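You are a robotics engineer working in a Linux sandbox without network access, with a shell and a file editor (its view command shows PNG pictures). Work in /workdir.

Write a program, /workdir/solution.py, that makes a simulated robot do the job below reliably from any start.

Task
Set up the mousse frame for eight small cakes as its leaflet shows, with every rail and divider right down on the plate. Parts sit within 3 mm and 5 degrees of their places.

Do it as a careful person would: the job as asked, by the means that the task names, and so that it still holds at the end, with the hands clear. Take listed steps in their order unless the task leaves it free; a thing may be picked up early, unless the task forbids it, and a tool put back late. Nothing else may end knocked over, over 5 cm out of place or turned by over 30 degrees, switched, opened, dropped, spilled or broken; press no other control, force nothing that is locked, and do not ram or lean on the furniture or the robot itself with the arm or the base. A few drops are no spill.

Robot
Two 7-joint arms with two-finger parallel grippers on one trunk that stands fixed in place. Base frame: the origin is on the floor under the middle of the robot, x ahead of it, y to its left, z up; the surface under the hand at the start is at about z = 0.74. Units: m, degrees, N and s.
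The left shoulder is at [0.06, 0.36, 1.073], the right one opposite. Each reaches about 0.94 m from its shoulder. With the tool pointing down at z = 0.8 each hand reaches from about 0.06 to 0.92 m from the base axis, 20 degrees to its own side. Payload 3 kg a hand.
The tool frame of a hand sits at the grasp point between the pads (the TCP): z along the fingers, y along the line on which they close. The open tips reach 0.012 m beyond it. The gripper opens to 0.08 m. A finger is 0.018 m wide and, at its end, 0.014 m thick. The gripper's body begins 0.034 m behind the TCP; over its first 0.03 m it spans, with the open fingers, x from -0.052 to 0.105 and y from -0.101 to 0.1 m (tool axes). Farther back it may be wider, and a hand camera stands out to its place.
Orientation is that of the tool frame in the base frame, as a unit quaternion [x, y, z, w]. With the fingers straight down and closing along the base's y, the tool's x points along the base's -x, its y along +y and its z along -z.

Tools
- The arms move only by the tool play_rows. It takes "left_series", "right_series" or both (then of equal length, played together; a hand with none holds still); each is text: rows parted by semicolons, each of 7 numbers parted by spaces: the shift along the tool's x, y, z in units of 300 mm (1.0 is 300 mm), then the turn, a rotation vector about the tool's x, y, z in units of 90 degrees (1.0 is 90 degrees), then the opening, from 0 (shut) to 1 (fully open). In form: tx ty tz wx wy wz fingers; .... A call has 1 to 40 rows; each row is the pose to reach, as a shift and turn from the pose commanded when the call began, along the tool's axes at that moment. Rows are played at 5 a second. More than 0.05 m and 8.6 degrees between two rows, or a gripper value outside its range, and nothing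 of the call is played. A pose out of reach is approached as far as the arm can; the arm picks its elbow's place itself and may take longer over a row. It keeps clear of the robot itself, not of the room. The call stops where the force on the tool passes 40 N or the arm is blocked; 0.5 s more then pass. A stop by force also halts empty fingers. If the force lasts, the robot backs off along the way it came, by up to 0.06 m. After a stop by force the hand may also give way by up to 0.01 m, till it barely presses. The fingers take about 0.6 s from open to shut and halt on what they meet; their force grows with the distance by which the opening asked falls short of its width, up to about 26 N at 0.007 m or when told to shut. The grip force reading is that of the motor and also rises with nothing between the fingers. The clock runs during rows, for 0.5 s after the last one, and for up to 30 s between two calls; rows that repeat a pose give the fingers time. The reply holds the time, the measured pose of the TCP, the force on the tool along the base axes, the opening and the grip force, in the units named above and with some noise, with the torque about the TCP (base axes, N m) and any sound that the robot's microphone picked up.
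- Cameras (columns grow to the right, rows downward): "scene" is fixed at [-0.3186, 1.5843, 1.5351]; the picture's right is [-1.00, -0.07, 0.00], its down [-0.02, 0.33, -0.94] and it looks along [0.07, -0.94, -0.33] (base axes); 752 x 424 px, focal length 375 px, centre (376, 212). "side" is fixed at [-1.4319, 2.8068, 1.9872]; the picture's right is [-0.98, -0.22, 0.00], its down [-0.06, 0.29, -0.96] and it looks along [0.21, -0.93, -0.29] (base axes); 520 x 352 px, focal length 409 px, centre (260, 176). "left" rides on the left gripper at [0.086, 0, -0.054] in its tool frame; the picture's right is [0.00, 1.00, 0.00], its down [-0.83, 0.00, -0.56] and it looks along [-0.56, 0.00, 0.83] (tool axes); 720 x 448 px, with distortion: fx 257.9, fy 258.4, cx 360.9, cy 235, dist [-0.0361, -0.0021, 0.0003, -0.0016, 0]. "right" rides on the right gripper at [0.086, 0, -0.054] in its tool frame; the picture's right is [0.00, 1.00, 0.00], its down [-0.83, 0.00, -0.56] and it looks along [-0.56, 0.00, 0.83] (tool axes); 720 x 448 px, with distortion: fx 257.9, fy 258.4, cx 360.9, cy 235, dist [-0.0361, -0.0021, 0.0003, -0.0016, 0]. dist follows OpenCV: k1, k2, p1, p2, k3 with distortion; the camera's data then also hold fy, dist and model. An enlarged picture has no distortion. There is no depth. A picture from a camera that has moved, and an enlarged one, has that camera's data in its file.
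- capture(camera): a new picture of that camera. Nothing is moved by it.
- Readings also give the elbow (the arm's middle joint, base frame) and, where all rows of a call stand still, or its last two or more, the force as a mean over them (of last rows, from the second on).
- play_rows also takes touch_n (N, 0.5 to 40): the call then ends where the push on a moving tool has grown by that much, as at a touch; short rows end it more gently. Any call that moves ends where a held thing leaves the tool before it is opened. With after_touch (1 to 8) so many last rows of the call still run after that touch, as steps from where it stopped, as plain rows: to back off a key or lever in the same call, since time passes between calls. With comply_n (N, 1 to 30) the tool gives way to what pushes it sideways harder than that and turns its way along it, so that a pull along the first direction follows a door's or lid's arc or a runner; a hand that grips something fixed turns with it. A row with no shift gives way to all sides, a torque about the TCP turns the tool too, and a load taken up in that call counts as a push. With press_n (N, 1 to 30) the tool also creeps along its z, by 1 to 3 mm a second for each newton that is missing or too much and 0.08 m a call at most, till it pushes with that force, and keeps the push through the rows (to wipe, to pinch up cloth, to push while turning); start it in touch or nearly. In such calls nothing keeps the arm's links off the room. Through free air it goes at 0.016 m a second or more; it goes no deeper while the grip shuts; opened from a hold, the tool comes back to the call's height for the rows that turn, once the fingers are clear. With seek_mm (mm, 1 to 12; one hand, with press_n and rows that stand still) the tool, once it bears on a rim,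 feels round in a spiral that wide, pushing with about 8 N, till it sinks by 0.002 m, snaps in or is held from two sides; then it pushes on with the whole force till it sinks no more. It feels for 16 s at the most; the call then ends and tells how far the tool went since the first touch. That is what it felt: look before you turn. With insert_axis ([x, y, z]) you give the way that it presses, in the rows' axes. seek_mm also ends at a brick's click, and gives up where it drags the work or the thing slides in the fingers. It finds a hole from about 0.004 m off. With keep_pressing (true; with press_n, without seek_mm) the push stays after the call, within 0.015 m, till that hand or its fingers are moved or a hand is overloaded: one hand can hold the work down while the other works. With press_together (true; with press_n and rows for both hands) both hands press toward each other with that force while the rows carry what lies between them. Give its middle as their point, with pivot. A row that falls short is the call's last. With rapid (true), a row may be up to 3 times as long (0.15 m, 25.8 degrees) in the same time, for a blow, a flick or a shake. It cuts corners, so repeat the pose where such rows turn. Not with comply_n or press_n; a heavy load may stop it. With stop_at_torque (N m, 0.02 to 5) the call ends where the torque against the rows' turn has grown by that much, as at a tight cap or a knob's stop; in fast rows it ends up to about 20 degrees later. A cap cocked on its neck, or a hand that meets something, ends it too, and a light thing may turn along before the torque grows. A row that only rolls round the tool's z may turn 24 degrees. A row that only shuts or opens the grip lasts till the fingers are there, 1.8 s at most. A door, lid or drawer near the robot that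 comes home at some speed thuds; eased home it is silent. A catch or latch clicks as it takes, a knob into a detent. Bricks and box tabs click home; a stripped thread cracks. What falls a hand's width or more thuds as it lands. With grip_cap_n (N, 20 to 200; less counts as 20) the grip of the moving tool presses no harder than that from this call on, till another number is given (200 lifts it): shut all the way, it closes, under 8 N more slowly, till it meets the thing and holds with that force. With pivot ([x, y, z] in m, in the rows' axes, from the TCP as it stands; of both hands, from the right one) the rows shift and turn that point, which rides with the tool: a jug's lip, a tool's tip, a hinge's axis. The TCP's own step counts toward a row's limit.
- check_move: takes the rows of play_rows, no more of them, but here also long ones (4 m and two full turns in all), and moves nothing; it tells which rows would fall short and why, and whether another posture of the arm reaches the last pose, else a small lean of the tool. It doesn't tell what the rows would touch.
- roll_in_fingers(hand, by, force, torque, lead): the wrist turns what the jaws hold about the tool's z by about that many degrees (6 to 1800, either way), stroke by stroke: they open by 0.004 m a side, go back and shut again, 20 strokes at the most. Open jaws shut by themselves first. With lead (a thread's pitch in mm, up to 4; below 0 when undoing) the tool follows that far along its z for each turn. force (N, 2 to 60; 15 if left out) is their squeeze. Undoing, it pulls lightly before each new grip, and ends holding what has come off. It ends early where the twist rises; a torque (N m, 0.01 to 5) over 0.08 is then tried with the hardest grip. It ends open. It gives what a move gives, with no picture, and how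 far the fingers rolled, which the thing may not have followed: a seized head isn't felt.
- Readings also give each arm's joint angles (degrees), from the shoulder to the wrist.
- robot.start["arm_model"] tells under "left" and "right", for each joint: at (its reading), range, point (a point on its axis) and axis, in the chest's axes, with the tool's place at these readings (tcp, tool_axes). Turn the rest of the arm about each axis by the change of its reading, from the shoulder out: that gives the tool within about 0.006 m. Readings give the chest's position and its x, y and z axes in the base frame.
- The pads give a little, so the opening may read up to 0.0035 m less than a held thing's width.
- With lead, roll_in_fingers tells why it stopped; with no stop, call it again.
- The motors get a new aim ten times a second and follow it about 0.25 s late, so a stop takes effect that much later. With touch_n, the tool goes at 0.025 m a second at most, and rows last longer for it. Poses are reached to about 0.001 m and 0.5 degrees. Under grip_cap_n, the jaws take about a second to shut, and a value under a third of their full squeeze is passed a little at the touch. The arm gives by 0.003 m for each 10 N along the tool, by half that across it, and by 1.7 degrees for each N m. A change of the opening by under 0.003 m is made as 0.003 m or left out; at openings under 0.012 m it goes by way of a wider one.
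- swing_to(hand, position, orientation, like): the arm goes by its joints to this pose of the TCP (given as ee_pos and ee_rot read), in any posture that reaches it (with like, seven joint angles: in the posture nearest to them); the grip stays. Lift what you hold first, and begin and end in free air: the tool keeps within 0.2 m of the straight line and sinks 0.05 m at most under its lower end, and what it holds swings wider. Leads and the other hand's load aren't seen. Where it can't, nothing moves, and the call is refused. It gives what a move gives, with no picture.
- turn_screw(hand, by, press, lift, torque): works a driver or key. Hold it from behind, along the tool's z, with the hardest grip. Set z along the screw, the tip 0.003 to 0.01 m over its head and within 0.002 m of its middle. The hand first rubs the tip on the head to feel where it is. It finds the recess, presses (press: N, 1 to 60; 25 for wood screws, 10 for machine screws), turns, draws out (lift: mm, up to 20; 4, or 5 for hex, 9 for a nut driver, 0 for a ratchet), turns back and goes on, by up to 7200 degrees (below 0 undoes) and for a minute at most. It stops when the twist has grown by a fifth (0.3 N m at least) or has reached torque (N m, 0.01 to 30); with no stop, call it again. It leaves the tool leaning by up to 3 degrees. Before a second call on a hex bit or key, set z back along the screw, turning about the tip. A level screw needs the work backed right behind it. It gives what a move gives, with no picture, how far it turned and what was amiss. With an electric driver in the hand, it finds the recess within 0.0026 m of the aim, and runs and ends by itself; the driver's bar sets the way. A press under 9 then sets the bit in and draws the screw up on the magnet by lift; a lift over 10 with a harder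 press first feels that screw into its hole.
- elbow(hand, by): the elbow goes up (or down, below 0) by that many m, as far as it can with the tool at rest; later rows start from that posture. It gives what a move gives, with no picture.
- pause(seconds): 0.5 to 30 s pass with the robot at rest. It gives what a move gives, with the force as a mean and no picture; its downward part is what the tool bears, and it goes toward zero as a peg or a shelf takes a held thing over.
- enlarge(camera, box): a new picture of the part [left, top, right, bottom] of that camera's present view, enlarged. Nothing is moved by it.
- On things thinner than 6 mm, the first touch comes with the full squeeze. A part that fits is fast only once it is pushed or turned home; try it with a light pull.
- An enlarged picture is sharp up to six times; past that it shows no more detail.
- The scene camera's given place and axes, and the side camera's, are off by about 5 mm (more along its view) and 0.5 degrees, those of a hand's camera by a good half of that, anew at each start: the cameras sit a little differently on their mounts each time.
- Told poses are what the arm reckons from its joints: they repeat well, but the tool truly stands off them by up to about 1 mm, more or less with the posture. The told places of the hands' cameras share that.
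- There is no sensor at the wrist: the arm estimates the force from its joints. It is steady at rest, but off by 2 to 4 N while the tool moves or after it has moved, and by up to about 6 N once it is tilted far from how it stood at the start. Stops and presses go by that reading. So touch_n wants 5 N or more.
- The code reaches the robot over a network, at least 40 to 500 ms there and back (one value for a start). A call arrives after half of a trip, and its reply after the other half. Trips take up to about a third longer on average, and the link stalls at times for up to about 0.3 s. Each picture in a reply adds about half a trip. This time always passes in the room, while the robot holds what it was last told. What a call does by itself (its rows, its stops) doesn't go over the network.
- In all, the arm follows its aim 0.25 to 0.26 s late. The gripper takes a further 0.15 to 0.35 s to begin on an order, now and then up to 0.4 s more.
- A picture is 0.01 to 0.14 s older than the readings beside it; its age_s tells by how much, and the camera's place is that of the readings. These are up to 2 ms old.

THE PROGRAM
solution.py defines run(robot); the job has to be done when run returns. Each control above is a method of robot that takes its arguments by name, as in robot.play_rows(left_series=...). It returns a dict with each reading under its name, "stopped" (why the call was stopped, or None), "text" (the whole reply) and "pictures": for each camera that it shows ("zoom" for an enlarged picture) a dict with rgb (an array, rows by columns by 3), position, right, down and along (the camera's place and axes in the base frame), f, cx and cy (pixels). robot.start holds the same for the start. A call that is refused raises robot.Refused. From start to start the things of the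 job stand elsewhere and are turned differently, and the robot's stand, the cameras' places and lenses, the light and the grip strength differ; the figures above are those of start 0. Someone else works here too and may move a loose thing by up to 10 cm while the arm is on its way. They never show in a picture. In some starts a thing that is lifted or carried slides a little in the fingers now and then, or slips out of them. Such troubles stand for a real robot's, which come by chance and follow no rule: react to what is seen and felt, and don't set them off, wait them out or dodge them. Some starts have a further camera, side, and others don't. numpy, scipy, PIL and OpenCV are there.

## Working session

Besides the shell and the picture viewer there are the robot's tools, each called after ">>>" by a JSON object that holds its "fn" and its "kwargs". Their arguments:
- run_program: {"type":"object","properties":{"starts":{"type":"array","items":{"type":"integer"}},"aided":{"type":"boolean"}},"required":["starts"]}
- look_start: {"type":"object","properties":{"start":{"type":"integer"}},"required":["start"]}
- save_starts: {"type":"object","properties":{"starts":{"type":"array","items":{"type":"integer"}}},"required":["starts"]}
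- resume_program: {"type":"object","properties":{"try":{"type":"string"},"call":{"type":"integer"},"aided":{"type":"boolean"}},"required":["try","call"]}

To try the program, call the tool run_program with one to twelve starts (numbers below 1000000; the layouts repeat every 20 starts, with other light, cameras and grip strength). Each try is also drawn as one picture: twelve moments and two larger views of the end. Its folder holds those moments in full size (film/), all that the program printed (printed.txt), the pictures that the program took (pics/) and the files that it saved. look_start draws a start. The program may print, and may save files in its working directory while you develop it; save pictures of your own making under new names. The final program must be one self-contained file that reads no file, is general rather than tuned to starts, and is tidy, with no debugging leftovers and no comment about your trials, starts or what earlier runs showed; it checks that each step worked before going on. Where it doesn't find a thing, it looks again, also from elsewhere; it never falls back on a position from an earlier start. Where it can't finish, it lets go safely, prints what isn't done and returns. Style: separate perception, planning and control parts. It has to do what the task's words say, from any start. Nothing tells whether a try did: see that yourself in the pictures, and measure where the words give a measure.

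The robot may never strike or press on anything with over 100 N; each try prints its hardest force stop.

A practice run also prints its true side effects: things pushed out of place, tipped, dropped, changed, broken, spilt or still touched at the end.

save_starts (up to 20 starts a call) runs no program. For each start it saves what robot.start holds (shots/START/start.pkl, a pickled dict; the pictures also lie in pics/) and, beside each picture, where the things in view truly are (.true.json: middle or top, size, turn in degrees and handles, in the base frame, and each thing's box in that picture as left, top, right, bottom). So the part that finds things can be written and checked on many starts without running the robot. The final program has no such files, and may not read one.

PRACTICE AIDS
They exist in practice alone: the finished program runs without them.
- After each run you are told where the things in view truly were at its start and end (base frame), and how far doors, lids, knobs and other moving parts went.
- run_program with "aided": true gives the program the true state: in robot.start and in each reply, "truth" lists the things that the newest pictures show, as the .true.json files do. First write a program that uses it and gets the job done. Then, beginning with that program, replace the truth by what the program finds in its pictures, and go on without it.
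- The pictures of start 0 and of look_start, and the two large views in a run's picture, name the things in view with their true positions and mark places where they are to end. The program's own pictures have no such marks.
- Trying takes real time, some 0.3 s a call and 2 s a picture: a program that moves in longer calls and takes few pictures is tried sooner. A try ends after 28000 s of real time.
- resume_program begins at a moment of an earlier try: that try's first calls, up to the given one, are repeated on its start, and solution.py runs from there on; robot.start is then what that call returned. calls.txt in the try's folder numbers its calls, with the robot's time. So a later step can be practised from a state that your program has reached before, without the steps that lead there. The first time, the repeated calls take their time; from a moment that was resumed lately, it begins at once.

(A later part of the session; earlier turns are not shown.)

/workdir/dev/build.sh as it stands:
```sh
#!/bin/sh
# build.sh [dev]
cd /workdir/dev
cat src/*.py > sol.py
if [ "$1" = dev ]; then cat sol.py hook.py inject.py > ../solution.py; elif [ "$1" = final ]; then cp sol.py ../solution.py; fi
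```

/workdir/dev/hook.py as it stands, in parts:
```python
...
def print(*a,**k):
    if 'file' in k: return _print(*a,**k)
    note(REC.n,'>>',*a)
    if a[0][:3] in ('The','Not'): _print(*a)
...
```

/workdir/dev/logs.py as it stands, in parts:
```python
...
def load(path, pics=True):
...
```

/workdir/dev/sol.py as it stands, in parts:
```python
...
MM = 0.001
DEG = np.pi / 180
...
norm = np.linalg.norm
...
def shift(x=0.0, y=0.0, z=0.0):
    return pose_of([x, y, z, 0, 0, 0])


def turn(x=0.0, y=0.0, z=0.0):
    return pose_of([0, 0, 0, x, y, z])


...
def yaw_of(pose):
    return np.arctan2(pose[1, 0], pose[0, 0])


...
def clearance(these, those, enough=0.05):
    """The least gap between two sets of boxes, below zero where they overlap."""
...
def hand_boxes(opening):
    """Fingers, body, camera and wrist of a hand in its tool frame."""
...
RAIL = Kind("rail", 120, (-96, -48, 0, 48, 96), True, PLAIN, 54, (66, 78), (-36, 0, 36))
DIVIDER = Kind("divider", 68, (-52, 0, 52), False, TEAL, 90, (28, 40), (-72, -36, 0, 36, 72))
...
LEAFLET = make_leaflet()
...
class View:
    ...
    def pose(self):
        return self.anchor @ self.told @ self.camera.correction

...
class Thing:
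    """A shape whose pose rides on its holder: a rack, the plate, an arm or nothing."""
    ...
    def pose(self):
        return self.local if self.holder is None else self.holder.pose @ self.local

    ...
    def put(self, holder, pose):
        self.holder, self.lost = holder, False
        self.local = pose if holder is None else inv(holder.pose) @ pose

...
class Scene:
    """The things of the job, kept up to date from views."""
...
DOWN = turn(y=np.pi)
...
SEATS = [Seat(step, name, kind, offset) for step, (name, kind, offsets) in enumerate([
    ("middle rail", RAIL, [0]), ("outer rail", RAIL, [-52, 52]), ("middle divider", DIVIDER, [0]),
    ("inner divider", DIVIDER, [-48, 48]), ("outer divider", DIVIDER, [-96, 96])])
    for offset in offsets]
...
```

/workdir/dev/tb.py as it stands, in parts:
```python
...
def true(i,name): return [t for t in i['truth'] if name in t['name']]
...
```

```bash
cd /workdir; cat dev/src/2_models.py dev/src/1_geometry.py
```

```text
# ----------------------------------------------------------------------------
# Models of the things and of the hand (figures in mm)
# ----------------------------------------------------------------------------

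EDGE, LINE, PLAIN, TEAL, RED = range(5)
X, Y, Z = np.eye(3)


class Shape:
    """Boxes that a thing fills, and sample points that tell how it looks.

    A sample is a row: place, direction of its edge, the outward normals of the
    two faces there, cue and weight. A line is a long edge by which a search may
    begin: its direction, its offset to the side, its height and half its length.
    """

    def __init__(self):
        self.samples = np.zeros((0, 14))
        self.boxes = np.zeros((0, 4, 4))
        self.lines = []

    points = property(lambda self: self.samples[:, :3])
    cues = property(lambda self: self.samples[:, 12].astype(int))

    def add_box(self, x, y, z):
        self.boxes = np.concatenate([self.boxes, [box(x, y, z)]])

    def add_edge(self, a, b, normal, other_normal, cue=EDGE, spacing=5.0):
        a, b = np.array(a, float), np.array(b, float)
        count = max(1, round(norm(b - a) / spacing))
        rows = [[*(a + (b - a) * (i + 0.5) / count) * MM, *unit(b - a),
                 *normal, *other_normal, cue, 1] for i in range(count)]
        self.samples = np.concatenate([self.samples, rows])

    def add_patch(self, xs, ys, zs, normal, cue):
        rows = [[*np.array(point) * MM, *X, *normal, *normal, cue, 1]
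                for point in itertools.product(xs, ys, zs)]
        self.samples = np.concatenate([self.samples, rows])

    def add_prism(self, outline, across, axis, depths, spacings, foot=True):
        """Edges of an anticlockwise outline (across, z), drawn out along an axis."""
        corners = np.array([u * across + v * Z for u, v in outline], float)
        sides = np.roll(corners, -1, 0) - corners
        normals = unit(np.cross(sides, np.cross(across, Z)))
        for i, (corner, side, normal) in enumerate(zip(corners, sides, normals)):
            if foot or i > 1:
                self.add_edge(corner + depths[0] * axis, corner + depths[1] * axis,
                              normal, normals[i - 1], spacing=spacings[1])
            if foot or i > 0:
                for depth, face in zip(depths, (-axis, axis)):
                    start = corner + depth * axis
                    self.add_edge(start, start + side, normal, face, spacing=spacings[0])

    def add_shape(self, shape, pose):
        samples = shape.samples.copy()
        samples[:, :12] = (samples[:, :12].reshape(-1, 3) @ pose[:3, :3].T).reshape(-1, 12)
        samples[:, :3] += pose[:3, 3]
        self.samples = np.concatenate([self.samples, samples])
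        self.boxes = np.concatenate([self.boxes, pose @ shape.boxes])

    def add_comb(self, across, axis, depths, half, heights, slots, root, spacings=(5, 5),
                 foot=True):
        """A wall with chamfered slots that reach from its top down to the root."""
        low, top = heights
        outline = [(-half, low), (half, low), (half, top)]
        for u in sorted(slots, reverse=True):
            outline += [(u + 4.5, top), (u + 2.5, top - 3), (u + 2.5, root),
                        (u - 2.5, root), (u - 2.5, top - 3), (u - 4.5, top)]
        self.add_prism(outline + [(-half, top)], across, axis, depths, spacings, foot)
        walls = [-half, *(u + side for u in sorted(slots) for side in (-2.5, 2.5)), half]
        blocks = [(span, (root, top)) for span in zip(walls[::2], walls[1::2])]
        for span, height in blocks + [((-half, half), (low, root))] * (root > low):
            self.add_box(*((span, depths) if across[0] else (depths, span)), height)


class Kind:
    """A rail or a divider: x along it, y through it, z up as it stands in the frame."""

    def __init__(self, name, half, notches, notches_up, cue, rack_half, comb, places):
        self.name, self.half, self.cue = name, half * MM, cue
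        self.notches = np.array(notches) * MM
        blade = Shape()
        blade.add_comb(X, Y, (-2, 2), half, (-20, 20), notches, -0.5, (5, 2))
        walls = sorted([-half, half, *notches])
        middles = [a + (b - a) * k for a, b in zip(walls, walls[1:]) if b - a > 20
                   for k in ((0.3, 0.5, 0.7) if b - a > 30 else (0.5,))]
        for side in (-1, 1):
            blade.add_patch(middles, [2 * side], [-11, 0, 11], side * Y, cue)
        if cue == TEAL:
            blade.add_patch(np.linspace(4 - half, half - 4, 12), [0], [-20], -Z, cue)
        self.shape = Shape()
        self.shape.add_shape(blade, turn(x=0 if notches_up else np.pi))
        self.rack = make_rack(rack_half, comb, places)
        self.rack.lines += [(0, y, 46, half) for y in places]
        self.in_rack = [shift(0, y * MM, 26 * MM) for y in places]


def make_rack(half, comb, places):
    rack = Shape()
    rack.add_prism([(-half, 0), (half, 0), (half, 6), (-half, 6)], Y, X,
                   (-comb[1], comb[1]), (8, 8), foot=False)
    rack.add_box((-comb[1], comb[1]), (-half, half), (0, 6))
    for depths in (comb, (-comb[1], -comb[0])):
        rack.add_comb(Y, X, depths, half, (6, 18), places, 6, foot=False)
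        rack.lines += [(np.pi / 2, depth, 18, half) for depth in depths]
    return rack


def make_plate():
    """The plate: x along the rails, origin on the table under its middle."""
    plate = Shape()
    plate.add_prism([(-76, 0), (76, 0), (76, 9), (-76, 9)], Y, X, (-132, 132), (12, 12),
                    foot=False)
    plate.add_box((-132, 132), (-76, 76), (0, 9))
    for side in (-1, 1):
        plate.add_comb(Y, X, sorted((106 * side, 121 * side)), 70, (9, 29),
                       (-52, 0, 52), 9, foot=False)
        stop = sorted((121 * side, 129 * side))
        plate.add_box(stop, (-70, 70), (9, 29))
        plate.lines += [(0, 70 * side, 9.7, 102), (np.pi / 2, 102 * side, 9.7, 70),
                        (np.pi / 2, 121 * side, 29, 70)]
        plate.add_edge((129 * side, -70, 29), (129 * side, 70, 29), Z, side * X)
    outlines = [(0, 0, 102, 70, EDGE)]
    outlines += [(x, y, 15.68, 17.68, LINE) for x in (-72, -24, 24, 72) for y in (-26, 26)]
    for x, y, dx, dy, cue in outlines:
        for side in (-1, 1):
            plate.add_edge((x + side * dx, y - dy + 2, 9.7), (x + side * dx, y + dy - 2, 9.7),
                           Z, Z, cue, spacing=7)
            plate.add_edge((x - dx + 2, y + side * dy, 9.7), (x + dx - 2, y + side * dy, 9.7),
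                           Z, Z, cue, spacing=7)
    plate.samples[plate.cues == LINE, 13] = 5
    plate.add_patch(np.linspace(-96, 96, 9), (-63, -34, -18, 18, 34, 63), [9.7], Z, RED)
    return plate


def make_leaflet():
    """A leaflet that leans back on its stand: origin under its lower edge, x behind it."""
    sheet, leaflet = Shape(), Shape()
    sheet.add_box((0, 4), (-212, 212), (0, 299))
    for height in (4, 12):
        sheet.add_edge((0, -210, height), (0, 210, height), -X, -X, spacing=8)
    for y in (-210, -101.5, 0, 101.5, 210):
        sheet.add_edge((0, y, 14), (0, y, 150), -X, -X, spacing=8)
    sheet.add_patch([0], np.linspace(-180, 180, 16), [24], -X, PLAIN)
    leaflet.add_shape(sheet, turn(y=27 * DEG))
    leaflet.add_box((70, 195), (-212, 212), (0, 120))
    leaflet.lines = [(side * np.pi / 2, 0, 3, 210) for side in (-1, 1)]
    return leaflet


def hand_boxes(opening):
    """Fingers, body, camera and wrist of a hand in its tool frame."""
    gap = opening / MM / 2
    fingers = [box(x, sorted(side * (gap + np.array(y))), z) for side in (-1, 1)
               for x, y, z in (((-9, 9), (0, 14), (-9, 12)), ((-10, 10), (6, 21), (-20, -9)),
                               ((-11, 11), (12, 27), (-34, -20)))]
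    return np.array(fingers + [
        box((-24, 24), (-101, 101), (-112, -34)), box((-52, -24), (-17, 17), (-82, -44)),
        box((66, 110), (-15, 15), (-84, -48)), box((24, 70), (-6, 6), (-100, -64)),
        box((-46, 46), (-46, 46), (-260, -112))])


RAIL = Kind("rail", 120, (-96, -48, 0, 48, 96), True, PLAIN, 54, (66, 78), (-36, 0, 36))
DIVIDER = Kind("divider", 68, (-52, 0, 52), False, TEAL, 90, (28, 40), (-72, -36, 0, 36, 72))
PLATE = make_plate()
LEAFLET = make_leaflet()


"""Sets up the mousse frame: three rails and five dividers, in the leaflet's order.

The sections are geometry, models of the things, perception, planning, control
and the job itself. Lengths are in metres, angles in radians, and poses are
4 x 4 matrices in the base frame unless a name says otherwise.
"""
import collections
import contextlib
import copy
import itertools

import cv2
import numpy as np
from scipy.optimize import least_squares
from scipy.spatial import cKDTree
from scipy.spatial.transform import Rotation

MM = 0.001
DEG = np.pi / 180
inv = np.linalg.inv
norm = np.linalg.norm


# ----------------------------------------------------------------------------
# Geometry
# ----------------------------------------------------------------------------

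def pose_of(step):
    """Poses from steps (..., 6): a shift and a rotation vector."""
    step = np.array(step, float)
    pose = np.zeros(step.shape[:-1] + (4, 4))
    turns = Rotation.from_rotvec(step[..., 3:].reshape(-1, 3)).as_matrix()
    pose[..., :3, :3] = turns.reshape(step.shape[:-1] + (3, 3))
    pose[..., :3, 3] = step[..., :3]
    pose[..., 3, 3] = 1
    return pose


def step_of(pose):
    return np.r_[pose[:3, 3], Rotation.from_matrix(pose[:3, :3]).as_rotvec()]


def shift(x=0.0, y=0.0, z=0.0):
    return pose_of([x, y, z, 0, 0, 0])


def turn(x=0.0, y=0.0, z=0.0):
    return pose_of([0, 0, 0, x, y, z])


def spread_of(*mm_and_degrees):
    return np.array(mm_and_degrees) * [MM, MM, MM, DEG, DEG, DEG]


def carried(pose, points):
    return points @ pose[:3, :3].T + pose[:3, 3]


def unit(vectors):
    return vectors / np.maximum(norm(vectors, axis=-1, keepdims=True), 1e-12)


def yaw_of(pose):
    return np.arctan2(pose[1, 0], pose[0, 0])


def levelled(pose):
    return pose_of([*pose[:3, 3], 0, 0, yaw_of(pose)])


def same_way(pose, other):
    """Of a pose and its twin turned end for end, the one that points as the other does."""
    return pose if pose[:3, 0] @ other[:3, 0] >= 0 else pose @ turn(z=np.pi)


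def wrapped(angle):
    return (angle + np.pi) % (2 * np.pi) - np.pi


def box(x, y, z):
    """The map from the cube [-1, 1]^3 to a box with these ranges in mm."""
    ranges = np.array([x, y, z]) * MM
    return shift(*ranges.mean(1)) @ np.diag([*np.ptp(ranges, axis=1) / 2, 1])


def hidden(points, eye, boxes):
    """Tells for each point whether a box stands between it and the eye."""
    half = norm(boxes[:, :3, :3], axis=1)
    to_cube = inv(boxes)[:, :3] * (half / (half - 0.4 * MM))[:, :, None]
    start = (to_cube @ np.append(eye, 1))[:, :, None]
    ray = to_cube[:, :, :3] @ (points - eye).T
    ray[np.abs(ray) < 1e-9] = 1e-9
    low, high = (-1 - start) / ray, (1 - start) / ray
    enters = np.minimum(low, high).max(1)
    leaves = np.maximum(low, high).min(1)
    return ((enters < leaves) & (enters < 1) & (enters > 0)).any(0)


def clearance(these, those, enough=0.05):
    """The least gap between two sets of boxes, below zero where they overlap."""
    def bounds(boxes):
        return boxes[:, :3, 3], np.abs(boxes[:, :3, :3]).sum(2)

    (middles, halves), (other_middles, other_halves) = bounds(these), bounds(those)
    rough = np.abs(middles[:, None] - other_middles) - halves[:, None] - other_halves
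    i, j = np.nonzero(rough.max(2) < enough)
    if not len(i):
        return enough
    sides = np.concatenate([these[i, :3, :3], those[j, :3, :3]], 2)
    axes = unit(sides.swapaxes(1, 2))
    crossed = np.cross(axes[:, :3, None], axes[:, None, 3:]).reshape(-1, 9, 3)
    axes = np.concatenate([axes, unit(crossed)], 1)
    apart = np.abs(axes @ (these[i] - those[j])[:, :3, 3:])[..., 0]
    gaps = apart - np.abs(axes @ sides).sum(2)
    gaps[norm(axes, axis=2) < 0.5] = -np.inf
    return min(enough, gaps.max(1).min())


def lowest(boxes):
    return (boxes[:, 2, 3] - np.abs(boxes[:, 2, :3]).sum(1)).min()
```

```bash
cd /workdir; sed -n 1,24p runs/013_start25/notes.txt | cut -c1-220; ls runs/013_start25; cat dev/logs.py; grep -h leaflets runs/01[1-3]*/notes.txt
```

```text
leaflets ['[75.6 -6.9 -82.9]', '[75.9 -62.1 -89.8]']
cal right [-1.4 1.2 1.8 -2.6 -0.7 -0.1] table 0.7408
cal left [1.5 0.8 7.5 -2.0 -1.5 0.3] table 0.7399
39 middle rail
  53 INDUCED DROP 12/14
53 >> middle rail: the rail slipped out of the fingers
  62 loose True 0.57/769 [531.5 72.9 789.0] yaw 97 tilt 0 T[-0.5 0.9 -0.0] tilt 0
  66 grip left faces [-0.0 0.0 2.0 0.0 -0.0 180.0] open 16 head -83
  76 held True 0.68/225 [-0.1 0.4 1.1 -0.5 0.4 -0.0] T[0.4 1.0 0.5] tilt 0
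  83 set True 0.70/453 [-0.3 -0.2 0.3 0.8 0.1 0.1] h 0.5 T[0.0 1.5 0.4] tilt 0
83 outer rail
  86 stand rack True 0.44/403
  97 INDUCED DROP 2/14
97 >> outer rail: the rail slipped out of the fingers
  106 loose True 0.56/811 [468.4 257.5 770.1] yaw -8 tilt 5 T[-0.6 0.5 0.1] tilt 5
  110 grip left faces [0.0 0.1 2.0 2.2 -0.0 -0.0] open 17 head -8
  118 held True 0.65/228 [0.2 0.1 0.9 0.2 0.1 0.0] T[-0.5 1.3 0.8] tilt 0
  118 let_down False
  122 held True 0.64/228 [0.2 0.3 1.0 -0.3 0.2 0.0] T[-0.2 1.5 0.4] tilt 0
  122 let_down False
  126 held True 0.64/225 [0.3 0.6 1.0 -1.2 0.2 0.1] T[-0.0 1.3 1.3] tilt 0
  126 let_down False
  133 put_back True
  145 held True 0.65/234 [0.4 0.3 2.9 0.0 0.1 -0.1] T[-0.5 0.6 0.8] tilt 0
calls.txt
film
film.png
log.pkl
notes.txt
pics
printed.txt
solution.py
import pickle, cv2, numpy as np
def load(path, pics=True):
    out=[]
    with open(path+'/log.pkl','rb') as f:
        while True:
            try: n,name,kw,rep,tag=pickle.load(f)
            except EOFError: break
            if pics:
                for p in rep['pictures'].values(): p['rgb']=cv2.imdecode(p['rgb'],1)
            out.append((n,name,kw,rep,tag))
    return out
leaflets ['[85.9 13.3 -84.9]', '[87.0 -78.4 -89.2]']
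leaflets ['[81.2 2.7 -75.9]', '[81.2 -67.1 -90.2]']
leaflets ['[81.7 -2.6 -93.2]']
leaflets ['[88.0 15.5 -87.3]', '[86.1 -72.4 -89.9]']
leaflets ['[77.5 6.6 -89.9]']
leaflets ['[83.2 -1.6 -90.0]', '[81.2 -77.3 -89.3]']
leaflets ['[76.0 0.5 -81.4]', '[76.5 -62.0 -89.8]']
leaflets ['[88.8 23.5 -38.1]']
leaflets ['[78.7 11.4 -91.9]', '[81.5 -71.9 -89.8]']
leaflets ['[80.8 -7.2 -95.7]']
leaflets ['[85.9 13.4 -84.8]', '[86.7 -73.1 -89.3]']
leaflets ['[77.1 6.6 -88.3]']
leaflets ['[76.2 11.6 -98.6]']
leaflets ['[87.8 10.8 -79.6]', '[86.7 -77.4 -89.5]']
leaflets ['[85.9 -2.6 -76.3]']
leaflets ['[88.8 23.5 -38.0]']
leaflets ['[79.3 7.7 -94.3]', '[76.4 -57.3 -90.1]']
leaflets ['[77.8 -1.7 -82.8]']
leaflets ['[75.6 -6.9 -82.9]', '[75.9 -62.1 -89.8]']
leaflets ['[75.4 18.4 -103.7]', '[75.4 -62.1 -90.1]']
leaflets ['[79.8 -1.6 -80.5]']
leaflets ['[73.7 20.1 -86.3]', '[100.3 -11.2 -90.4]']
```

```bash
cd /workdir; cat dev/src/3_perception.py
```

```text
# ----------------------------------------------------------------------------
# Perception: pictures, and fitting shapes to them
# ----------------------------------------------------------------------------

BINS = 8
BLURS = (5.0, 2.2, 1.0)
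CHANCE = 0.35
ARM_ERROR = spread_of(0.6, 0.6, 0.6, 0.1, 0.1, 0.1)


def ramp(values, low, high):
    return np.clip((values - low) / (high - low), 0, 1)


def camera_pose(picture):
    pose = shift(*picture["position"])
    axes = np.stack([picture["right"], picture["down"], picture["along"]], 1)
    pose[:3, :3] = Rotation.from_matrix(axes).as_matrix()
    return pose


class Camera:
    """A hand's camera: its place on the tool as told, and the correction to that."""

    def __init__(self, picture, tool):
        self.mount = inv(tool) @ camera_pose(picture)
        self.correction = np.eye(4)


class View:
    """An undistorted picture with maps of its edges and colours."""

    def __init__(self, picture, camera, hands):
        self.camera = camera
        self.told = camera_pose(picture)
        self.anchor = np.eye(4)
        self.tool = self.told @ inv(camera.mount)
        self.hands = hands
        self.lens = np.array([[picture["f"], 0, picture["cx"]],
                              [0, picture.get("fy", picture["f"]), picture["cy"]], [0, 0, 1]])
        rgb = np.asarray(picture["rgb"], np.float32)
        self.size = np.array(rgb.shape[1::-1])
        grid = cv2.initUndistortRectifyMap(
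            self.lens, np.array(picture.get("dist", np.zeros(5)), float), None, self.lens,
            tuple(map(int, self.size)), cv2.CV_32FC1)
        self.rgb = cv2.remap(rgb, *grid, cv2.INTER_CUBIC, borderMode=cv2.BORDER_REPLICATE)
        self.smooth = cv2.GaussianBlur(self.rgb.clip(0, 255), (0, 0), 0.7)
        self._find_edges()
        self._maps = {}

    @property
    def pose(self):
        return self.anchor @ self.told @ self.camera.correction

    def _find_edges(self):
        """Thin colour edges, each with its direction and how distinct it is."""
        level = cv2.GaussianBlur(self.smooth.mean(2), (0, 0), 6)[..., None] + 20
        gx, gy = (cv2.Scharr(self.smooth, -1, *order, scale=1 / 32) / level
                  for order in ((1, 0), (0, 1)))
        xx, xy, yy = (gx * gx).mean(2), (gx * gy).mean(2), (gy * gy).mean(2)
        strength = np.sqrt((xx + yy + np.hypot(xx - yy, 2 * xy)) / 2)
        across = np.arctan2(2 * xy, xx - yy) / 2
        grain = np.percentile(strength, 35)
        self.faint, self.clear = 0.004 + 1.5 * grain, 0.022 + 2.5 * grain
        u, v = np.meshgrid(*(np.arange(n, dtype=np.float32) for n in self.size))
        crest = strength > self.faint
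        for side in (-1, 1):
            crest &= strength >= cv2.remap(strength, u + side * np.cos(across),
                                           v + side * np.sin(across), cv2.INTER_LINEAR)
        self.edge_pixels = np.argwhere(crest)[:, ::-1]
        self.edge_angles = across[crest] + np.pi / 2
        self.edge_weights = ramp(strength[crest], self.faint, self.clear)

    def maps(self, level):
        """Evidence from 0 to 255: edges by direction, then plain, teal and red."""
        if level not in self._maps:
            blur = BLURS[level]
            layers = []
            u, v = self.edge_pixels.T
            for angle in np.arange(BINS) * np.pi / BINS:
                off = np.abs(wrapped(2 * (self.edge_angles - angle))) / 2
                layer = np.zeros(self.size[::-1], np.float32)
                layer[v, u] = self.edge_weights * ramp(off, 28 * DEG, 14 * DEG)
                layers.append(cv2.GaussianBlur(layer, (0, 0), blur) * blur * 2.5)
            layer[v, u] = self.edge_weights
            plain = 1 - cv2.GaussianBlur(layer, (0, 0), 2.0) * 8
            red, green, blue = cv2.split(cv2.GaussianBlur(self.smooth, (0, 0), blur / 2) + 4)
            teal = ramp(np.sqrt(green * blue) / red, 1.05, 1.4)
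            layers += [0.6 * plain * (1 - teal), teal, ramp(red / green, 1.55, 1.85)]
            stack = (np.clip(layers, 0, 1) * 255).astype(np.uint8)
            stack[:, [0, -1]] = stack[:, :, [0, -1]] = 255 * CHANCE
            self._maps[level] = stack
        return self._maps[level]

    def pixels(self, in_camera):
        scaled = in_camera @ self.lens.T
        return scaled[..., :2] / np.maximum(scaled[..., 2:], 1e-3)

    def project(self, points):
        return self.pixels(carried(inv(self.pose), points))

    def lift(self, pixels, height):
        """The points at a height that these pixels show."""
        pose = self.pose
        rays = np.insert(pixels, 2, 1, axis=-1) @ (pose[:3, :3] @ inv(self.lens)).T
        reach = (height - pose[2, 3]) / np.minimum(rays[..., 2], -0.2)
        return pose[:3, 3] + rays * reach[..., None]

    def visible(self, shape, pose, boxes=()):
        """The samples of a shape that are in the picture and not covered."""
        points = carried(pose, shape.points)
        pixels = self.project(points)
        inside = ((pixels > 6) & (pixels < self.size - 7)).all(1)
        samples = shape.samples[inside & facing(shape.samples, carried(inv(pose), self.pose[:3, 3]))]
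        covers = np.array([*self.hands, *(pose @ shape.boxes), *boxes])
        return samples[~hidden(carried(pose, samples[:, :3]), self.pose[:3, 3], covers)]

    def without(self, things, boxes):
        """This view with the edges of known things, each a shape and its pose, faded out."""
        rest = copy.copy(self)
        rest.edge_weights, rest._maps = self.edge_weights.copy(), {}
        starts, ends = [], []
        for shape, pose in things:
            samples = self.visible(shape, pose, boxes)
            samples = samples[samples[:, 12] < PLAIN]
            for along in np.arange(-5, 5.1) * MM:
                starts.append(self.project(carried(pose, samples[:, :3] + along * samples[:, 3:6])))
                ends.append(self.project(carried(pose, samples[:, :3] + (along + MM) * samples[:, 3:6])))
        starts, run = np.concatenate(starts), np.concatenate(ends) - np.concatenate(starts)

        def keys(pixels, angles):
            return np.c_[pixels, 2.5 * np.cos(2 * angles), 2.5 * np.sin(2 * angles)]

        known = cKDTree(keys(starts, np.arctan2(run[:, 1], run[:, 0])))
        distance, _ = known.query(keys(self.edge_pixels, self.edge_angles), distance_upper_bound=2.2)
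        rest.edge_weights[np.isfinite(distance)] *= CHANCE
        return rest

    def evidence(self, samples, poses, level):
        """How well each sample agrees with the picture (0 to 1) at each of the poses."""
        matrix = (self.lens @ (inv(self.pose) @ poses)[:, :3]).astype(np.float32)
        samples = samples.astype(np.float32)
        at = matrix[:, :, :3] @ samples[:, :3].T + matrix[:, :, 3:]
        along = matrix[:, :, :3] @ samples[:, 3:6].T
        u, v = (at[:, axis] / np.maximum(at[:, 2], 1e-3) for axis in (0, 1))
        angle = np.arctan2(along[:, 1] - v * along[:, 2], along[:, 0] - u * along[:, 2])
        cues = samples[:, 12].astype(int)
        layer = np.where(cues < PLAIN, np.rint(angle * BINS / np.pi).astype(int) % BINS,
                         BINS + cues - PLAIN)
        u = (u + 0.5).clip(0, self.size[0] - 1).astype(int)
        v = (v + 0.5).clip(0, self.size[1] - 1).astype(int)
        return self.maps(level)[layer, v, u] * np.float32(1 / 255)

    def segments(self, count=250):
        """The longest straight edges, bridged over notches, as pairs of pixels."""
        found = [np.zeros((0, 4))]
        for angle in np.arange(BINS) * np.pi / BINS:
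            alike_in_angle = np.abs(wrapped(2 * (self.edge_angles - angle))) < 40 * DEG
            u, v = self.edge_pixels[alike_in_angle & (self.edge_weights > 0.45)].T
            mask = np.zeros(self.size[::-1], np.uint8)
            mask[v, u] = 255
            lines = cv2.HoughLinesP(mask, 1, 0.5 * DEG, 18, minLineLength=28, maxLineGap=16)
            if lines is not None:
                found.append(lines[:, 0])
        ends = np.concatenate(found).reshape(-1, 2, 2)
        return ends[np.argsort(-norm(ends[:, 1] - ends[:, 0], axis=1))[:count]]

    def match(self, samples, camera_from_body, reach):
        """Looks across each edge sample for the nearest edge or line in the picture.

        Gives the pixels found, the directions searched and a weight for each.
        """
        pixels = self.pixels(carried(camera_from_body, samples[:, :3]))
        ahead = self.pixels(carried(camera_from_body, samples[:, :3] + samples[:, 3:6] * MM))
        along = unit(ahead - pixels)
        across = along[:, ::-1] * [1, -1]
        offsets = np.arange(-reach - 2, reach + 2.01, 0.5)
        spots = pixels[:, None] + offsets[:, None] * across[:, None]
        light = sum(cv2.remap(self.smooth, (spots + k * along[:, None]).astype(np.float32), None,
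                              cv2.INTER_CUBIC, borderMode=cv2.BORDER_REPLICATE)
                    for k in (-1.2, 0, 1.2)) / 3
        light /= light.mean((1, 2), keepdims=True) + 20
        edge = np.sqrt(((light[:, 4:-2] - light[:, 2:-4]) ** 2).mean(2))
        line = (2 * light[:, 3:-3] - light[:, 6:] - light[:, :-6])[:, :, 1:].mean(2) / 2
        signal = np.where(samples[:, 12:13] == LINE, line, edge)
        before, middle, after = signal[:, :-2], signal[:, 1:-1], signal[:, 2:]
        offsets = offsets[4:-4]
        merit = ((middle >= before) & (middle > after)) * np.exp(-(offsets / reach) ** 2 * 1.5)
        merit *= ramp(middle, self.faint, 2 * self.clear)
        best = np.arange(len(samples)), merit.argmax(1)
        bend = np.maximum(2 * middle[best] - before[best] - after[best], 1e-6)
        offset = offsets[best[1]] + (0.25 * (after[best] - before[best]) / bend).clip(-0.25, 0.25)
        weight = ramp(middle[best], self.faint, self.clear) * (merit[best] > 0) * samples[:, 13]
        return pixels + offset[:, None] * across, across, weight


def facing(samples, eyes):
    """Which samples lie on a side that is turned to the eye (in the shape's frame)."""
    rays = unit(eyes[..., None, :] - samples[:, :3])
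    slant = np.maximum((rays * samples[:, 6:9]).sum(-1), (rays * samples[:, 9:12]).sum(-1))
    return slant > np.where(samples[:, 12] < PLAIN, 0.1, 0.3)


def support(views, shape, pose, boxes=()):
    """The mean evidence for a shape at a pose, and the number of samples in view."""
    evidence = np.concatenate([view.evidence(view.visible(shape, pose, boxes), pose[None], 2)[0]
                               for view in views])
    return (float(evidence.mean()) if len(evidence) else 0.0), len(evidence)


def screen(views, shape, poses, keep, level=1, points=120):
    """The best of many rough poses, judged by a few samples, without near repeats."""
    samples = shape.samples[np.random.default_rng(0).permutation(len(shape.samples))[:points]]
    scores = np.zeros(len(poses))
    for first in range(0, len(poses), 2000):
        some = poses[first:first + 2000]
        for view in views:
            eyes = (inv(some) @ view.pose[:, 3])[:, :3].astype(np.float32)
            gain = view.evidence(samples, some, level) - CHANCE
            scores[first:first + 2000] += (gain * facing(samples.astype(np.float32), eyes)).sum(1)
    kept = []
    for pose in poses[np.argsort(-scores)[:30 * keep]]:
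        if len(kept) < keep and not any(alike(pose, other) for other in kept):
            kept.append(pose)
    return kept


def alike(pose, other, distance=6 * MM, angle=6 * DEG):
    """Whether two poses of a thing that looks the same from both ends nearly agree."""
    relative = inv(other) @ pose
    return (norm(relative[:3, 3]) < distance
            and min(abs(relative[0, 0]), relative[2, 2]) > np.cos(angle))


def climb(views, shape, pose, spread, boxes=(), levels=(1, 1, 2), crowd=60):
    """A random search round a pose that narrows step by step. Gives score and pose."""
    random = np.random.default_rng(1)
    for stage, level in enumerate(levels):
        seen = [view.visible(shape, pose, boxes) for view in views]
        for scale in 0.4 ** (stage + np.arange(3) / 3):
            steps = random.normal(size=(crowd, 6)) * spread * scale
            steps *= random.random((crowd, 6)) < 0.6
            steps[0] = 0
            poses = pose @ pose_of(steps)
            scores = sum((view.evidence(samples, poses, level) - CHANCE).sum(1)
                         for view, samples in zip(views, seen))
            pose = poses[scores.argmax()]
    mean, count = support(views, shape, pose, boxes)
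    return (mean - CHANCE) * count, pose


def adjust(sightings, place, spread, reaches=(3, 2, 1.5)):
    """Least squares on the edges of several sightings, each a view and its samples.

    place(x) gives the pose of the thing in each view's camera; x is expected
    within spread of zero. Gives x and its covariance.
    """
    sightings = [(view, samples[samples[:, 12] < PLAIN]) for view, samples in sightings]
    used = [i for i, (_, samples) in enumerate(sightings) if len(samples)]
    x, normal = np.zeros(len(spread)), np.eye(len(spread))

    def pixels(x):
        poses = place(x * spread)
        return np.concatenate([sightings[i][0].pixels(carried(poses[i], sightings[i][1][:, :3]))
                               for i in used])

    for reach in reaches if used else ():
        poses = place(x * spread)
        matches = [sightings[i][0].match(sightings[i][1], poses[i], reach) for i in used]
        found, across, weight = (np.concatenate(column) for column in zip(*matches))
        start = pixels(x)
        miss = ((found - start) * across).sum(1)
        slopes = np.stack([((pixels(x + 0.01 * axis) - start) * across).sum(1) / 0.01
                           for axis in np.eye(len(x))], 1)
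        step = np.zeros(len(x))
        for tolerance in reach * np.array([0.6, 0.4, 0.3, 0.3]):
            trust = weight / (1 + ((miss - slopes @ step) / tolerance) ** 2)
            normal = slopes.T @ (slopes * trust[:, None]) + np.eye(len(x))
            step = np.linalg.solve(normal, slopes.T @ (trust * miss) - x)
        x = x + step
    return x * spread, inv(normal) * np.outer(spread, spread)


def refine(views, shape, pose, spread, boxes=(), reaches=(3, 2, 1.5)):
    """The pose near a given one that fits the pictures' edges best."""
    sightings = [(view, view.visible(shape, pose, boxes)) for view in views]
    starts = [inv(view.pose) @ pose for view in views]
    step, _ = adjust(sightings, lambda x: starts @ pose_of(x), spread, reaches)
    return pose @ pose_of(step)


def laid_along(views, shape, table):
    """Poses on the table that put one of a shape's lines on an edge in a picture."""
    steps = []
    for view in views:
        segments = view.segments()
        for direction, offset, height, half in shape.lines:
            for a, b in view.lift(segments, table + height * MM):
                slack = half * MM - norm(b - a) / 2
                if -0.1 < slack / (half * MM) < 0.8:
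                    along = unit(b - a)
                    yaw = np.arctan2(along[1], along[0]) - direction
                    middle = (a + b) / 2 - offset * MM * np.array([-along[1], along[0], 0])
                    steps += [[*(middle + slide * along)[:2], table, 0, 0, yaw]
                              for slide in np.linspace(-slack, slack, 2 + int(abs(slack) / 0.003))]
    return pose_of(np.reshape(steps, (-1, 6)))


def find_on_table(views, shape, table, boxes, last=None):
    """Searches whole pictures for a thing that stands flat on the table; best fits first."""
    rough = laid_along(views, shape, table)
    if last is not None:
        rough[rough[:, :3, 0] @ last[:3, 0] < 0, :2, :2] *= -1
    rough = screen(views, shape, rough, keep=8, points=200)
    fits = [climb(views, shape, pose, spread_of(4, 4, 1.5, 0, 0, 2), boxes, crowd=30)
            for pose in rough + ([] if last is None else [last])]
    return [pose for _, pose in sorted(fits, key=lambda fit: -fit[0])]


def edges_in_space(views, table, centre, radius, keep=40):
    """Straight edges near a place, raised to the heights where all views agree on them."""
    line = Shape()
    line.add_edge((0, 0, 0), (1000, 0, 0), Z, Z, spacing=100)
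    heights = table + np.arange(2, 85, 2.5) * MM
    found = []
    for view in views:
        others = [other for other in views if other is not view]
        for segment in view.segments():
            a, b = (view.lift(np.tile(end, (len(heights), 1)), heights) for end in segment)
            if norm((a[0] + b[0])[:2] / 2 - centre[:2]) > radius:
                continue
            starts, runs = np.repeat(a, len(b), 0), (b[None] - a[:, None]).reshape(-1, 3)
            gentle = np.abs(runs[:, 2]) < 0.6 * norm(runs, axis=1)
            poses = np.tile(np.eye(4), (gentle.sum(), 1, 1))
            poses[:, :3, 0], poses[:, :3, 3] = runs[gentle], starts[gentle]
            if len(poses):
                merit = np.prod([other.evidence(line.samples, poses, 1).mean(1) + 0.1
                                 for other in others], 0) * (1 - 0.5 * np.abs(unit(runs[gentle])[:, 2]))
                run, start = poses[merit.argmax(), :3, ::3].T
                found.append((merit.max() * min(norm(run), 0.1), start, run))
    return [edge[1:] for edge in sorted(found, key=lambda edge: -edge[0])[:keep]]


def find_loose(views, kind, table, centre, radius, boxes):
    """Searches near a place for a part that may stand, lean or lie in any way."""
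    rolls = [turn(x=angle * DEG) @ shift(0, y * MM, z * MM)
             for angle in range(0, 360, 10) for y in (-2, 2) for z in (-20, 20)]
    rough = [np.zeros((0, 4, 4))]
    for start, run in edges_in_space(views, table, centre, radius):
        along = pose_of([*(start + run / 2), 0, 0, np.arctan2(run[1], run[0])])
        along = along @ turn(y=-np.arcsin(unit(run)[2]))
        slack = max(0.0, kind.half - norm(run) / 2)
        rough += [along @ shift(x=slide) @ rolls for slide in (-0.7 * slack, 0, 0.7 * slack)]
    rough = np.concatenate(rough)
    rough = rough[rough[:, 2, 3] - 20 * MM * np.abs(rough[:, 2, 2]) > table - 4 * MM]
    slides = np.array([shift(x=slide) for slide in np.arange(-kind.half, kind.half, 2.5 * MM)])
    rough = [screen(views, kind.shape, pose @ slides, keep=1, points=250)[0]
             for pose in screen(views, kind.shape, rough, keep=40)]
    rough = screen(views, kind.shape, np.reshape(rough, (-1, 4, 4)), keep=12, points=400)
    twins = [twin for pose in rough[:4] for twin in
             [pose @ turn(x=np.pi)] + [pose @ shift(x=side * np.diff(kind.notches)[0]) for side in (-1, 1)]]
    fits = [climb(views, kind.shape, pose, spread_of(3, 2.5, 2.5, 8, 2, 2), boxes)
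            for pose in rough + twins]
    fits = [fit for fit in fits if clearance(fit[1] @ kind.shape.boxes, boxes) > -3 * MM]
    if not fits:
        return None
    best = climb(views, kind.shape, max(fits, key=lambda fit: fit[0])[1],
                 spread_of(2, 1.5, 1.5, 6, 1, 1), boxes)[1]
    return refine(views, kind.shape, best, spread_of(2, 2, 2, 5, 2, 2), boxes)


def find_in_plane(views, kind, pivot, expected, slides, drops, swings, boxes):
    """Finds a part that may have moved along the x and z of a frame and swung about its y."""
    steps = [[x * MM, 0, z * MM, 0, 0, 0] for x in slides for z in drops]
    shifted = pose_of(steps) @ inv(pivot) @ expected
    rough = np.concatenate([pivot @ turn(y=angle * DEG) @ shifted for angle in swings])
    rough = screen(views[-1:], kind.shape, rough, keep=8, level=0, points=300)
    fits = [climb(views, kind.shape, pose, spread_of(2, 1.2, 2, 1, 1.2, 0.4), boxes,
                  levels=(0, 1, 1, 2)) for pose in [expected, *rough]]
    return max(fits, key=lambda fit: fit[0])[1]


def calibrate(views, plates):
    """Fits a camera's seat on its hand so that all its views agree on a level plate.

    plates holds the plate as each view showed it. Gives the plate's pose, and the
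    worst disagreement in units of the arm's usual error.
    """
    camera, first = views[0].camera, levelled(plates[0])
    seen = [inv(view.pose) @ same_way(plate, first) for view, plate in zip(views, plates)]
    spread = np.r_[spread_of(3, 3, 3, 0.3, 0.3, 0.3), spread_of(30, 30, 10, 0.03, 0.03, 5)]

    def misses(x):
        correction, plate = pose_of((x * spread).reshape(2, 6))
        return np.concatenate([x] + [step_of(inv(first @ plate) @ view.told @ correction @ pose)
                                     / ARM_ERROR for view, pose in zip(views, seen)])

    x = least_squares(misses, np.zeros(12)).x
    camera.correction, plate = pose_of((x * spread).reshape(2, 6))
    return levelled(first @ plate), np.abs(misses(x)[12:]).max()
```

```bash
cd /workdir; ls shots | head -30; ls shots/5 shots/5/pics; python3 -c "
import json,glob
for f in sorted(glob.glob('shots/5/pics/*.true.json'))[:1]:
    print(f); print(json.dumps(json.load(open(f)))[:3000])
"; cat dev/tb.py
```

```text
0
1
10
11
12
13
14
15
16
17
18
19
2
3
4
5
6
7
8
9
shots/5:
pics
start.pkl

shots/5/pics:
000_left.json
000_left.png
000_left.true.json
000_right.json
000_right.png
000_right.true.json
000_scene.json
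000_scene.png
000_scene.true.json
000_side.json
000_side.png
000_side.true.json
shots/5/pics/000_left.true.json
{"time_s": 0.0, "things": [{"name": "mousse frame plate", "centre": [0.536, 0.062, 0.754], "size": [0.264, 0.152, 0.029], "yaw": 93.0, "tilt": 0, "foot_top_z": [0.74, 0.769], "box": [145, 59, 392, 201]}, {"name": "long silver rail", "centre": [0.416, 0.353, 0.766], "size": [0.24, 0.004, 0.04], "yaw": 17.0, "tilt": 0, "foot_top_z": [0.746, 0.786], "box": [532, -40, 591, 145]}, {"name": "long silver rail", "centre": [0.426, 0.319, 0.766], "size": [0.24, 0.004, 0.04], "yaw": 17.0, "tilt": 0, "foot_top_z": [0.746, 0.786], "box": [505, -42, 547, 153]}, {"name": "long silver rail", "centre": [0.437, 0.284, 0.766], "size": [0.24, 0.004, 0.04], "yaw": 17.0, "tilt": 0, "foot_top_z": [0.746, 0.786], "box": [471, -44, 502, 161]}, {"name": "teal divider", "centre": [0.337, -0.122, 0.766], "size": [0.136, 0.004, 0.04], "yaw": 26.0, "tilt": 0, "foot_top_z": [0.746, 0.786], "box": [58, -35, 120, 10]}, {"name": "teal divider", "centre": [0.352, -0.154, 0.766], "size": [0.136, 0.004, 0.04], "yaw": 26.0, "tilt": 0, "foot_top_z": [0.746, 0.786], "box": [19, -32, 100, 34]}, {"name": "teal divider", "centre": [0.368, -0.187, 0.766], "size": [0.136, 0.004, 0.04], "yaw": 26.0, "tilt": 0, "foot_top_z": [0.746, 0.786], "box": [-16, -29, 83, 58]}, {"name": "teal divider", "centre": [0.384, -0.219, 0.766], "size": [0.136, 0.004, 0.04], "yaw": 26.0, "tilt": 0, "foot_top_z": [0.746, 0.786], "box": [-36, -26, 67, 78]}, {"name": "teal divider", "centre": [0.4, -0.251, 0.766], "size": [0.136, 0.004, 0.04], "yaw": 26.0, "tilt": 0, "foot_top_z": [0.746, 0.786], "box": [-39, -10, 50, 92]}, {"name": "long drying rack", "centre": [0.426, 0.319, 0.749], "size": [0.108, 0.156, 0.018], "yaw": -73.0,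 "tilt": 0, "foot_top_z": [0.74, 0.758], "box": [451, -45, 570, 126]}, {"name": "short drying rack", "centre": [0.368, -0.187, 0.749], "size": [0.18, 0.08, 0.018], "yaw": -64.0, "tilt": 0, "foot_top_z": [0.74, 0.758], "box": [-26, -33, 106, 63]}, {"name": "frame leaflet", "centre": [0.758, -0.068, 0.873], "size": [0.42, 0.193, 0.265], "yaw": -83.0, "tilt": 0, "foot_top_z": [0.74, 1.005], "box": [15, 207, 358, 432]}, {"name": "blue bridge bar", "centre": [0.475, -0.48, 0.744], "size": [0.16, 0.024, 0.009], "yaw": -90.0, "tilt": 0, "foot_top_z": [0.74, 0.749]}, {"name": "red knob", "centre": [0.54, -0.5, 0.754], "size": [0.03, 0.03, 0.028], "yaw": 90.0, "tilt": 0, "foot_top_z": [0.74, 0.768]}, {"name": "strainer disc", "centre": [0.36, -0.5, 0.752], "size": [0.11, 0.11, 0.024], "yaw": -90.0, "tilt": 0, "foot_top_z": [0.74, 0.764]}]}
"""test bench helpers"""
import time, pickle, sys
from sol import *
from logs import load
def toolpose(rep,side):
    T=shift(*rep[side+'_ee_pos']); T[:3,:3]=Rotation.from_quat(rep[side+'_ee_rot']).as_matrix(); return T
class Log:
    def __init__(s,run):
        s.L=load('/workdir/runs/'+run,False); st=s.L[0][3]
        s.cam={k:Camera(st['pictures'][k],toolpose(st,k)) for k in ('left','right')}
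        s.items=[]; gap={}
        for n,name,kw,rep,tag in s.L:
            for k in ('left','right'):
                if k+'_finger_gap' in rep: gap[k]=rep[k+'_finger_gap']
            if n:
                for k,p in rep['pictures'].items():
                    if k in gap: s.items.append(dict(n=n,tag=tag or '',side=k,pic=p,gap=gap[k],truth=rep.get('truth',[])))
    def get(s,tag,side=None): return [i for i in s.items if tag in i['tag'] and side in (None,i['side'])]
    def at(s,n): return [i for i in s.items if i['n']==n][0]
    def view(s,i):
        p=dict(i['pic']); p['rgb']=cv2.imdecode(p['rgb'],1); v=View(p,s.cam[i['side']],i['gap']); v.n=i['n']; return v
def true(i,name): return [t for t in i['truth'] if name in t['name']]
def tpose(t,z=None,dy=0):
    c=list(t['centre']); c[2]=c[2] if z is None else z
    return shift(*c)@turn(z=(t['yaw']+dy)*DEG)
def err(pose,ref):
    r=inv(ref)@pose
    if r[0,0]<0: r=r@turn(z=np.pi)
    return step_of(r)/spread_of(1,1,1,1,1,1)
def fmt(a): return '['+' '.join('%5.1f'%x for x in a)+']'
def draw(v,items,sc=2,crop=None,gain=1.3,text=None):
    im=cv2.resize((v.rgb*gain).clip(0,255).astype(np.uint8)[:,:,::-1],None,fx=sc,fy=sc,interpolation=cv2.INTER_CUBIC)
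    im=np.ascontiguousarray(im); allp=[]
    for shape,pose,boxes in items:
        S=v.visible(shape,pose,boxes); P=v.project(carried(pose,S[:,:3])); e=v.evidence(S,pose[None],2)[0]; allp.append(P)
        for p,q in zip(P,e):
            c=(p+0.5)*sc-0.5
            cv2.circle(im,(int(c[0]*16),int(c[1]*16)),int(16*1.1),(0,255,0) if q>0.45 else (255,0,255),-1,cv2.LINE_AA,4)
    if crop and sum(map(len,allp)):
        P=np.concatenate(allp); c=(P.min(0)+P.max(0))/2*sc; c=np.clip(c-np.array(crop)/2,0,np.array(im.shape[1::-1])-crop).astype(int)
        im=im[c[1]:c[1]+crop[1],c[0]:c[0]+crop[0]]
    elif crop: im=cv2.resize(im,crop)
    im=im[::-1,::-1].copy()
    if text: cv2.putText(im,text,(5,20),0,0.6,(0,255,255),2)
    return im
def sheet(out,ims,cols):
    h=max(i.shape[0] for i in ims); w=max(i.shape[1] for i in ims); rows=(len(ims)+cols-1)//cols
    M=np.zeros((rows*h,cols*w,3),np.uint8)
    for k,im in enumerate(ims): M[k//cols*h:k//cols*h+im.shape[0],k%cols*w:k%cols*w+im.shape[1]]=im
    cv2.imwrite(out,M)
```

```bash
cd /workdir/dev; ./build.sh; cat > lay.py <<'E'
from sol import *
import json,glob
def layout(n):
    T={}
    for f in glob.glob('/workdir/shots/%d/pics/*.true.json'%n):
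        for t in json.load(open(f))['things']:
            T[(t['name'],tuple(t['centre']))]=t
    T=list(T.values())
    g=lambda name:[t for t in T if name in t['name']][0]
    sc=Scene()
    P=lambda t,dy=0: shift(*t['centre'][:2],0.74)@turn(z=(t['yaw']+dy)*DEG)
    sc.plate.put(None,P(g('plate')))
    sc.racks[RAIL].put(None,P(g('long drying'),90)); sc.racks[DIVIDER].put(None,P(g('short drying'),90))
    L=P(g('frame leaflet'),90)
    if L[0,0]<0: L=L@turn(z=np.pi)
    sc.leaflets=[Thing(LEAFLET,L@shift(x=-0.0965))]
    return sc,T
E
cat > t6.py <<'E'
from lay import *
for n in range(20):
    sc,T=layout(n)
    out=[]
    for seat in SEATS:
        place=sc.plate.pose@seat.local
        c=[clearance(place@shift(z=2*MM)@turn(z=h)@DOWN@hand_boxes(20*MM),sc.leaflets[0].boxes,0.2)*1000 for h in (0,np.pi)]
        out.append('%4.0f/%-4.0f'%tuple(c))
    print(n,' '.join(out), np.round(sc.plate.pose[:2,3],2), round(yaw_of(sc.plate.pose)/DEG))
print(set(t['name'] for n in range(20) for t in layout(n)[1]))
E
python3 t6.py
```

```text
0  113/152   129/168    97/136   111/111   151/151    71/71    192/192    31/31   [0.57 0.05] -155
1  200/169   200/161   200/177   169/169   127/127   200/200    85/85    200/200  [0.44 0.08] 5
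2  140/126   166/152   115/100   122/122    86/86    157/157    51/51    193/193  [0.46 0.08] -27
3  110/159   118/167   102/151   110/110   152/152    68/68    194/194    26/26   [0.5  0.05] -172
4  139/139    93/93    184/184   139/187   149/197   129/177   158/200   120/168  [0.5  0.06] 97
5   34/34    -12/-12    81/81     33/83     30/80     36/86     30/80     39/89   [0.54 0.06] 93
6  179/131   189/141   168/120   130/130    89/89    172/172    47/47    200/200  [0.44 0.16] -27
7  130/112   155/137   106/88    109/109    72/72    145/145    36/36    181/181  [0.5  0.06] -24
8  148/101   136/89    160/113   100/100    59/59    141/141    17/17    183/183  [0.46 0.14] 18
9  144/144   190/190    97/97    192/142   193/143   191/141   193/143   190/140  [0.47 0.1 ] -99
10   61/61     18/18    104/104    63/97     46/92     80/114    30/75     97/131  [0.56 0.1 ] 82
11  195/146   200/156   185/137   146/146   104/104   188/188    62/62    200/200  [0.49 0.06] -15Traceback (most recent call last):
  File "/workdir/dev/t6.py", line 3, in <module>
    sc,T=layout(n)
         ~~~~~~^^^
  File "/workdir/dev/lay.py", line 14, in layout
    L=P(g('frame leaflet'),90)
        ~^^^^^^^^^^^^^^^^^
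  File "/workdir/dev/lay.py", line 9, in <lambda>
    g=lambda name:[t for t in T if name in t['name']][0]
                  ~~~~~~~~~~~~~~~~~~~~~~~~~~~~~~~~~~~^^^
IndexError: list index out of range
```

```bash
cd /workdir/dev; ls ../runs | tr '\n' ' '; cat > t7.py <<'E'
from logs import load
import sys,glob,numpy as np
for d in sorted(glob.glob('/workdir/runs/0*start5')+glob.glob('/workdir/runs/0*start25')+glob.glob('/workdir/runs/0*start10')+glob.glob('/workdir/runs/0*start30')):
    try: L=load(d,False)
    except Exception as e: print(d,e); continue
    last=None
    for n,name,kw,rep,tag in L:
        for t in rep.get('truth') or []:
            if 'leaflet' in t['name']:
                k=(tuple(t['centre']),t['yaw'],t['tilt'])
                if k!=last: print(d[-12:],n,k); last=k
E
python3 t7.py
```

```text
002_start0 003_start0 004_start0 004_start1 004_start2 004_start3 005_start0 005_start10 005_start11 005_start3 005_start4 005_start5 005_start6 005_start7 005_start8 005_start9 006_start0 006_start10 006_start20 006_start23 006_start24 006_start3 006_start30 006_start4 007_start1 007_start12 007_start13 007_start15 007_start16 007_start17 007_start18 007_start2 008_start1 009_start1 010_start0 010_start10 010_start2 010_start3 010_start4 010_start5 010_start6 010_start7 010_start8 010_start9 011_start0 011_start10 011_start11 011_start12 011_start13 011_start14 011_start15 011_start19 011_start3 011_start4 012_start0 012_start13 012_start16 012_start17 012_start18 012_start19 013_start21 013_start22 013_start25 013_start26 013_start27 013_start28 /005_start10 0 ((0.818, 0.031, 0.873), -75.0, 0)
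s/005_start5 0 ((0.758, -0.068, 0.873), -83.0, 0)
s/005_start5 20 ((0.759, -0.068, 0.873), -83.0, 0)
/006_start10 0 ((0.818, 0.031, 0.873), -75.0, 0)
/006_start30 0 ((0.818, 0.031, 0.873), -75.0, 0)
/010_start10 0 ((0.818, 0.031, 0.873), -75.0, 0)
s/010_start5 0 ((0.758, -0.068, 0.873), -83.0, 0)
/011_start10 0 ((0.818, 0.031, 0.873), -75.0, 0)
/013_start25 0 ((0.758, -0.068, 0.873), -83.0, 0)
```

```bash
cd /workdir/dev; cat > t7.py <<'E'
from logs import load
import sys,glob,numpy as np
for d in sorted(glob.glob('/workdir/runs/0*')):
    try: L=load(d,False)
    except Exception as e: continue
    last={}; out=[]
    for n,name,kw,rep,tag in L:
        for t in rep.get('truth') or []:
            if any(w in t['name'] for w in ('leaflet','plate','rack','knob','disc','bridge')):
                k=(np.array(t['centre']),t['yaw'])
                if t['name'] in last and np.linalg.norm(k[0]-last[t['name']][0])>0.012: out.append('%d %s %s %d -> %s %d'%(n,t['name'],last[t['name']][0][:2],last[t['name']][1],k[0][:2],k[1]))
                last[t['name']]=k
    print(d[14:],len(L),out or '')
E
python3 t7.py | awk '{ if (NF>2) print; else printf "%s ", $1 }'
```

```text
004_start0 004_start1 004_start2 004_start3 005_start0 005_start10 005_start11 005_start3 005_start4 005_start5 005_start6 005_start7 005_start8 005_start9 006_start0 006_start10 006_start20 006_start23 006_start24 006_start3 006_start30 006_start4 007_start1 007_start12 007_start13 007_start15 007_start16 007_start17 007_start18 007_start2 009_start1 010_start0 010_start10 010_start2 010_start3 137 ['41 mousse frame plate [0.496 0.049] -172 -> [0.42  0.056] -172']
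010_start4 010_start5 010_start6 010_start7 010_start8 010_start9 011_start0 011_start10 011_start11 011_start12 011_start13 011_start14 011_start15 011_start19 011_start3 011_start4 012_start0 012_start13 012_start16 012_start17 012_start18 012_start19 013_start21 013_start22 013_start25 013_start26 013_start27 013_start28 
```

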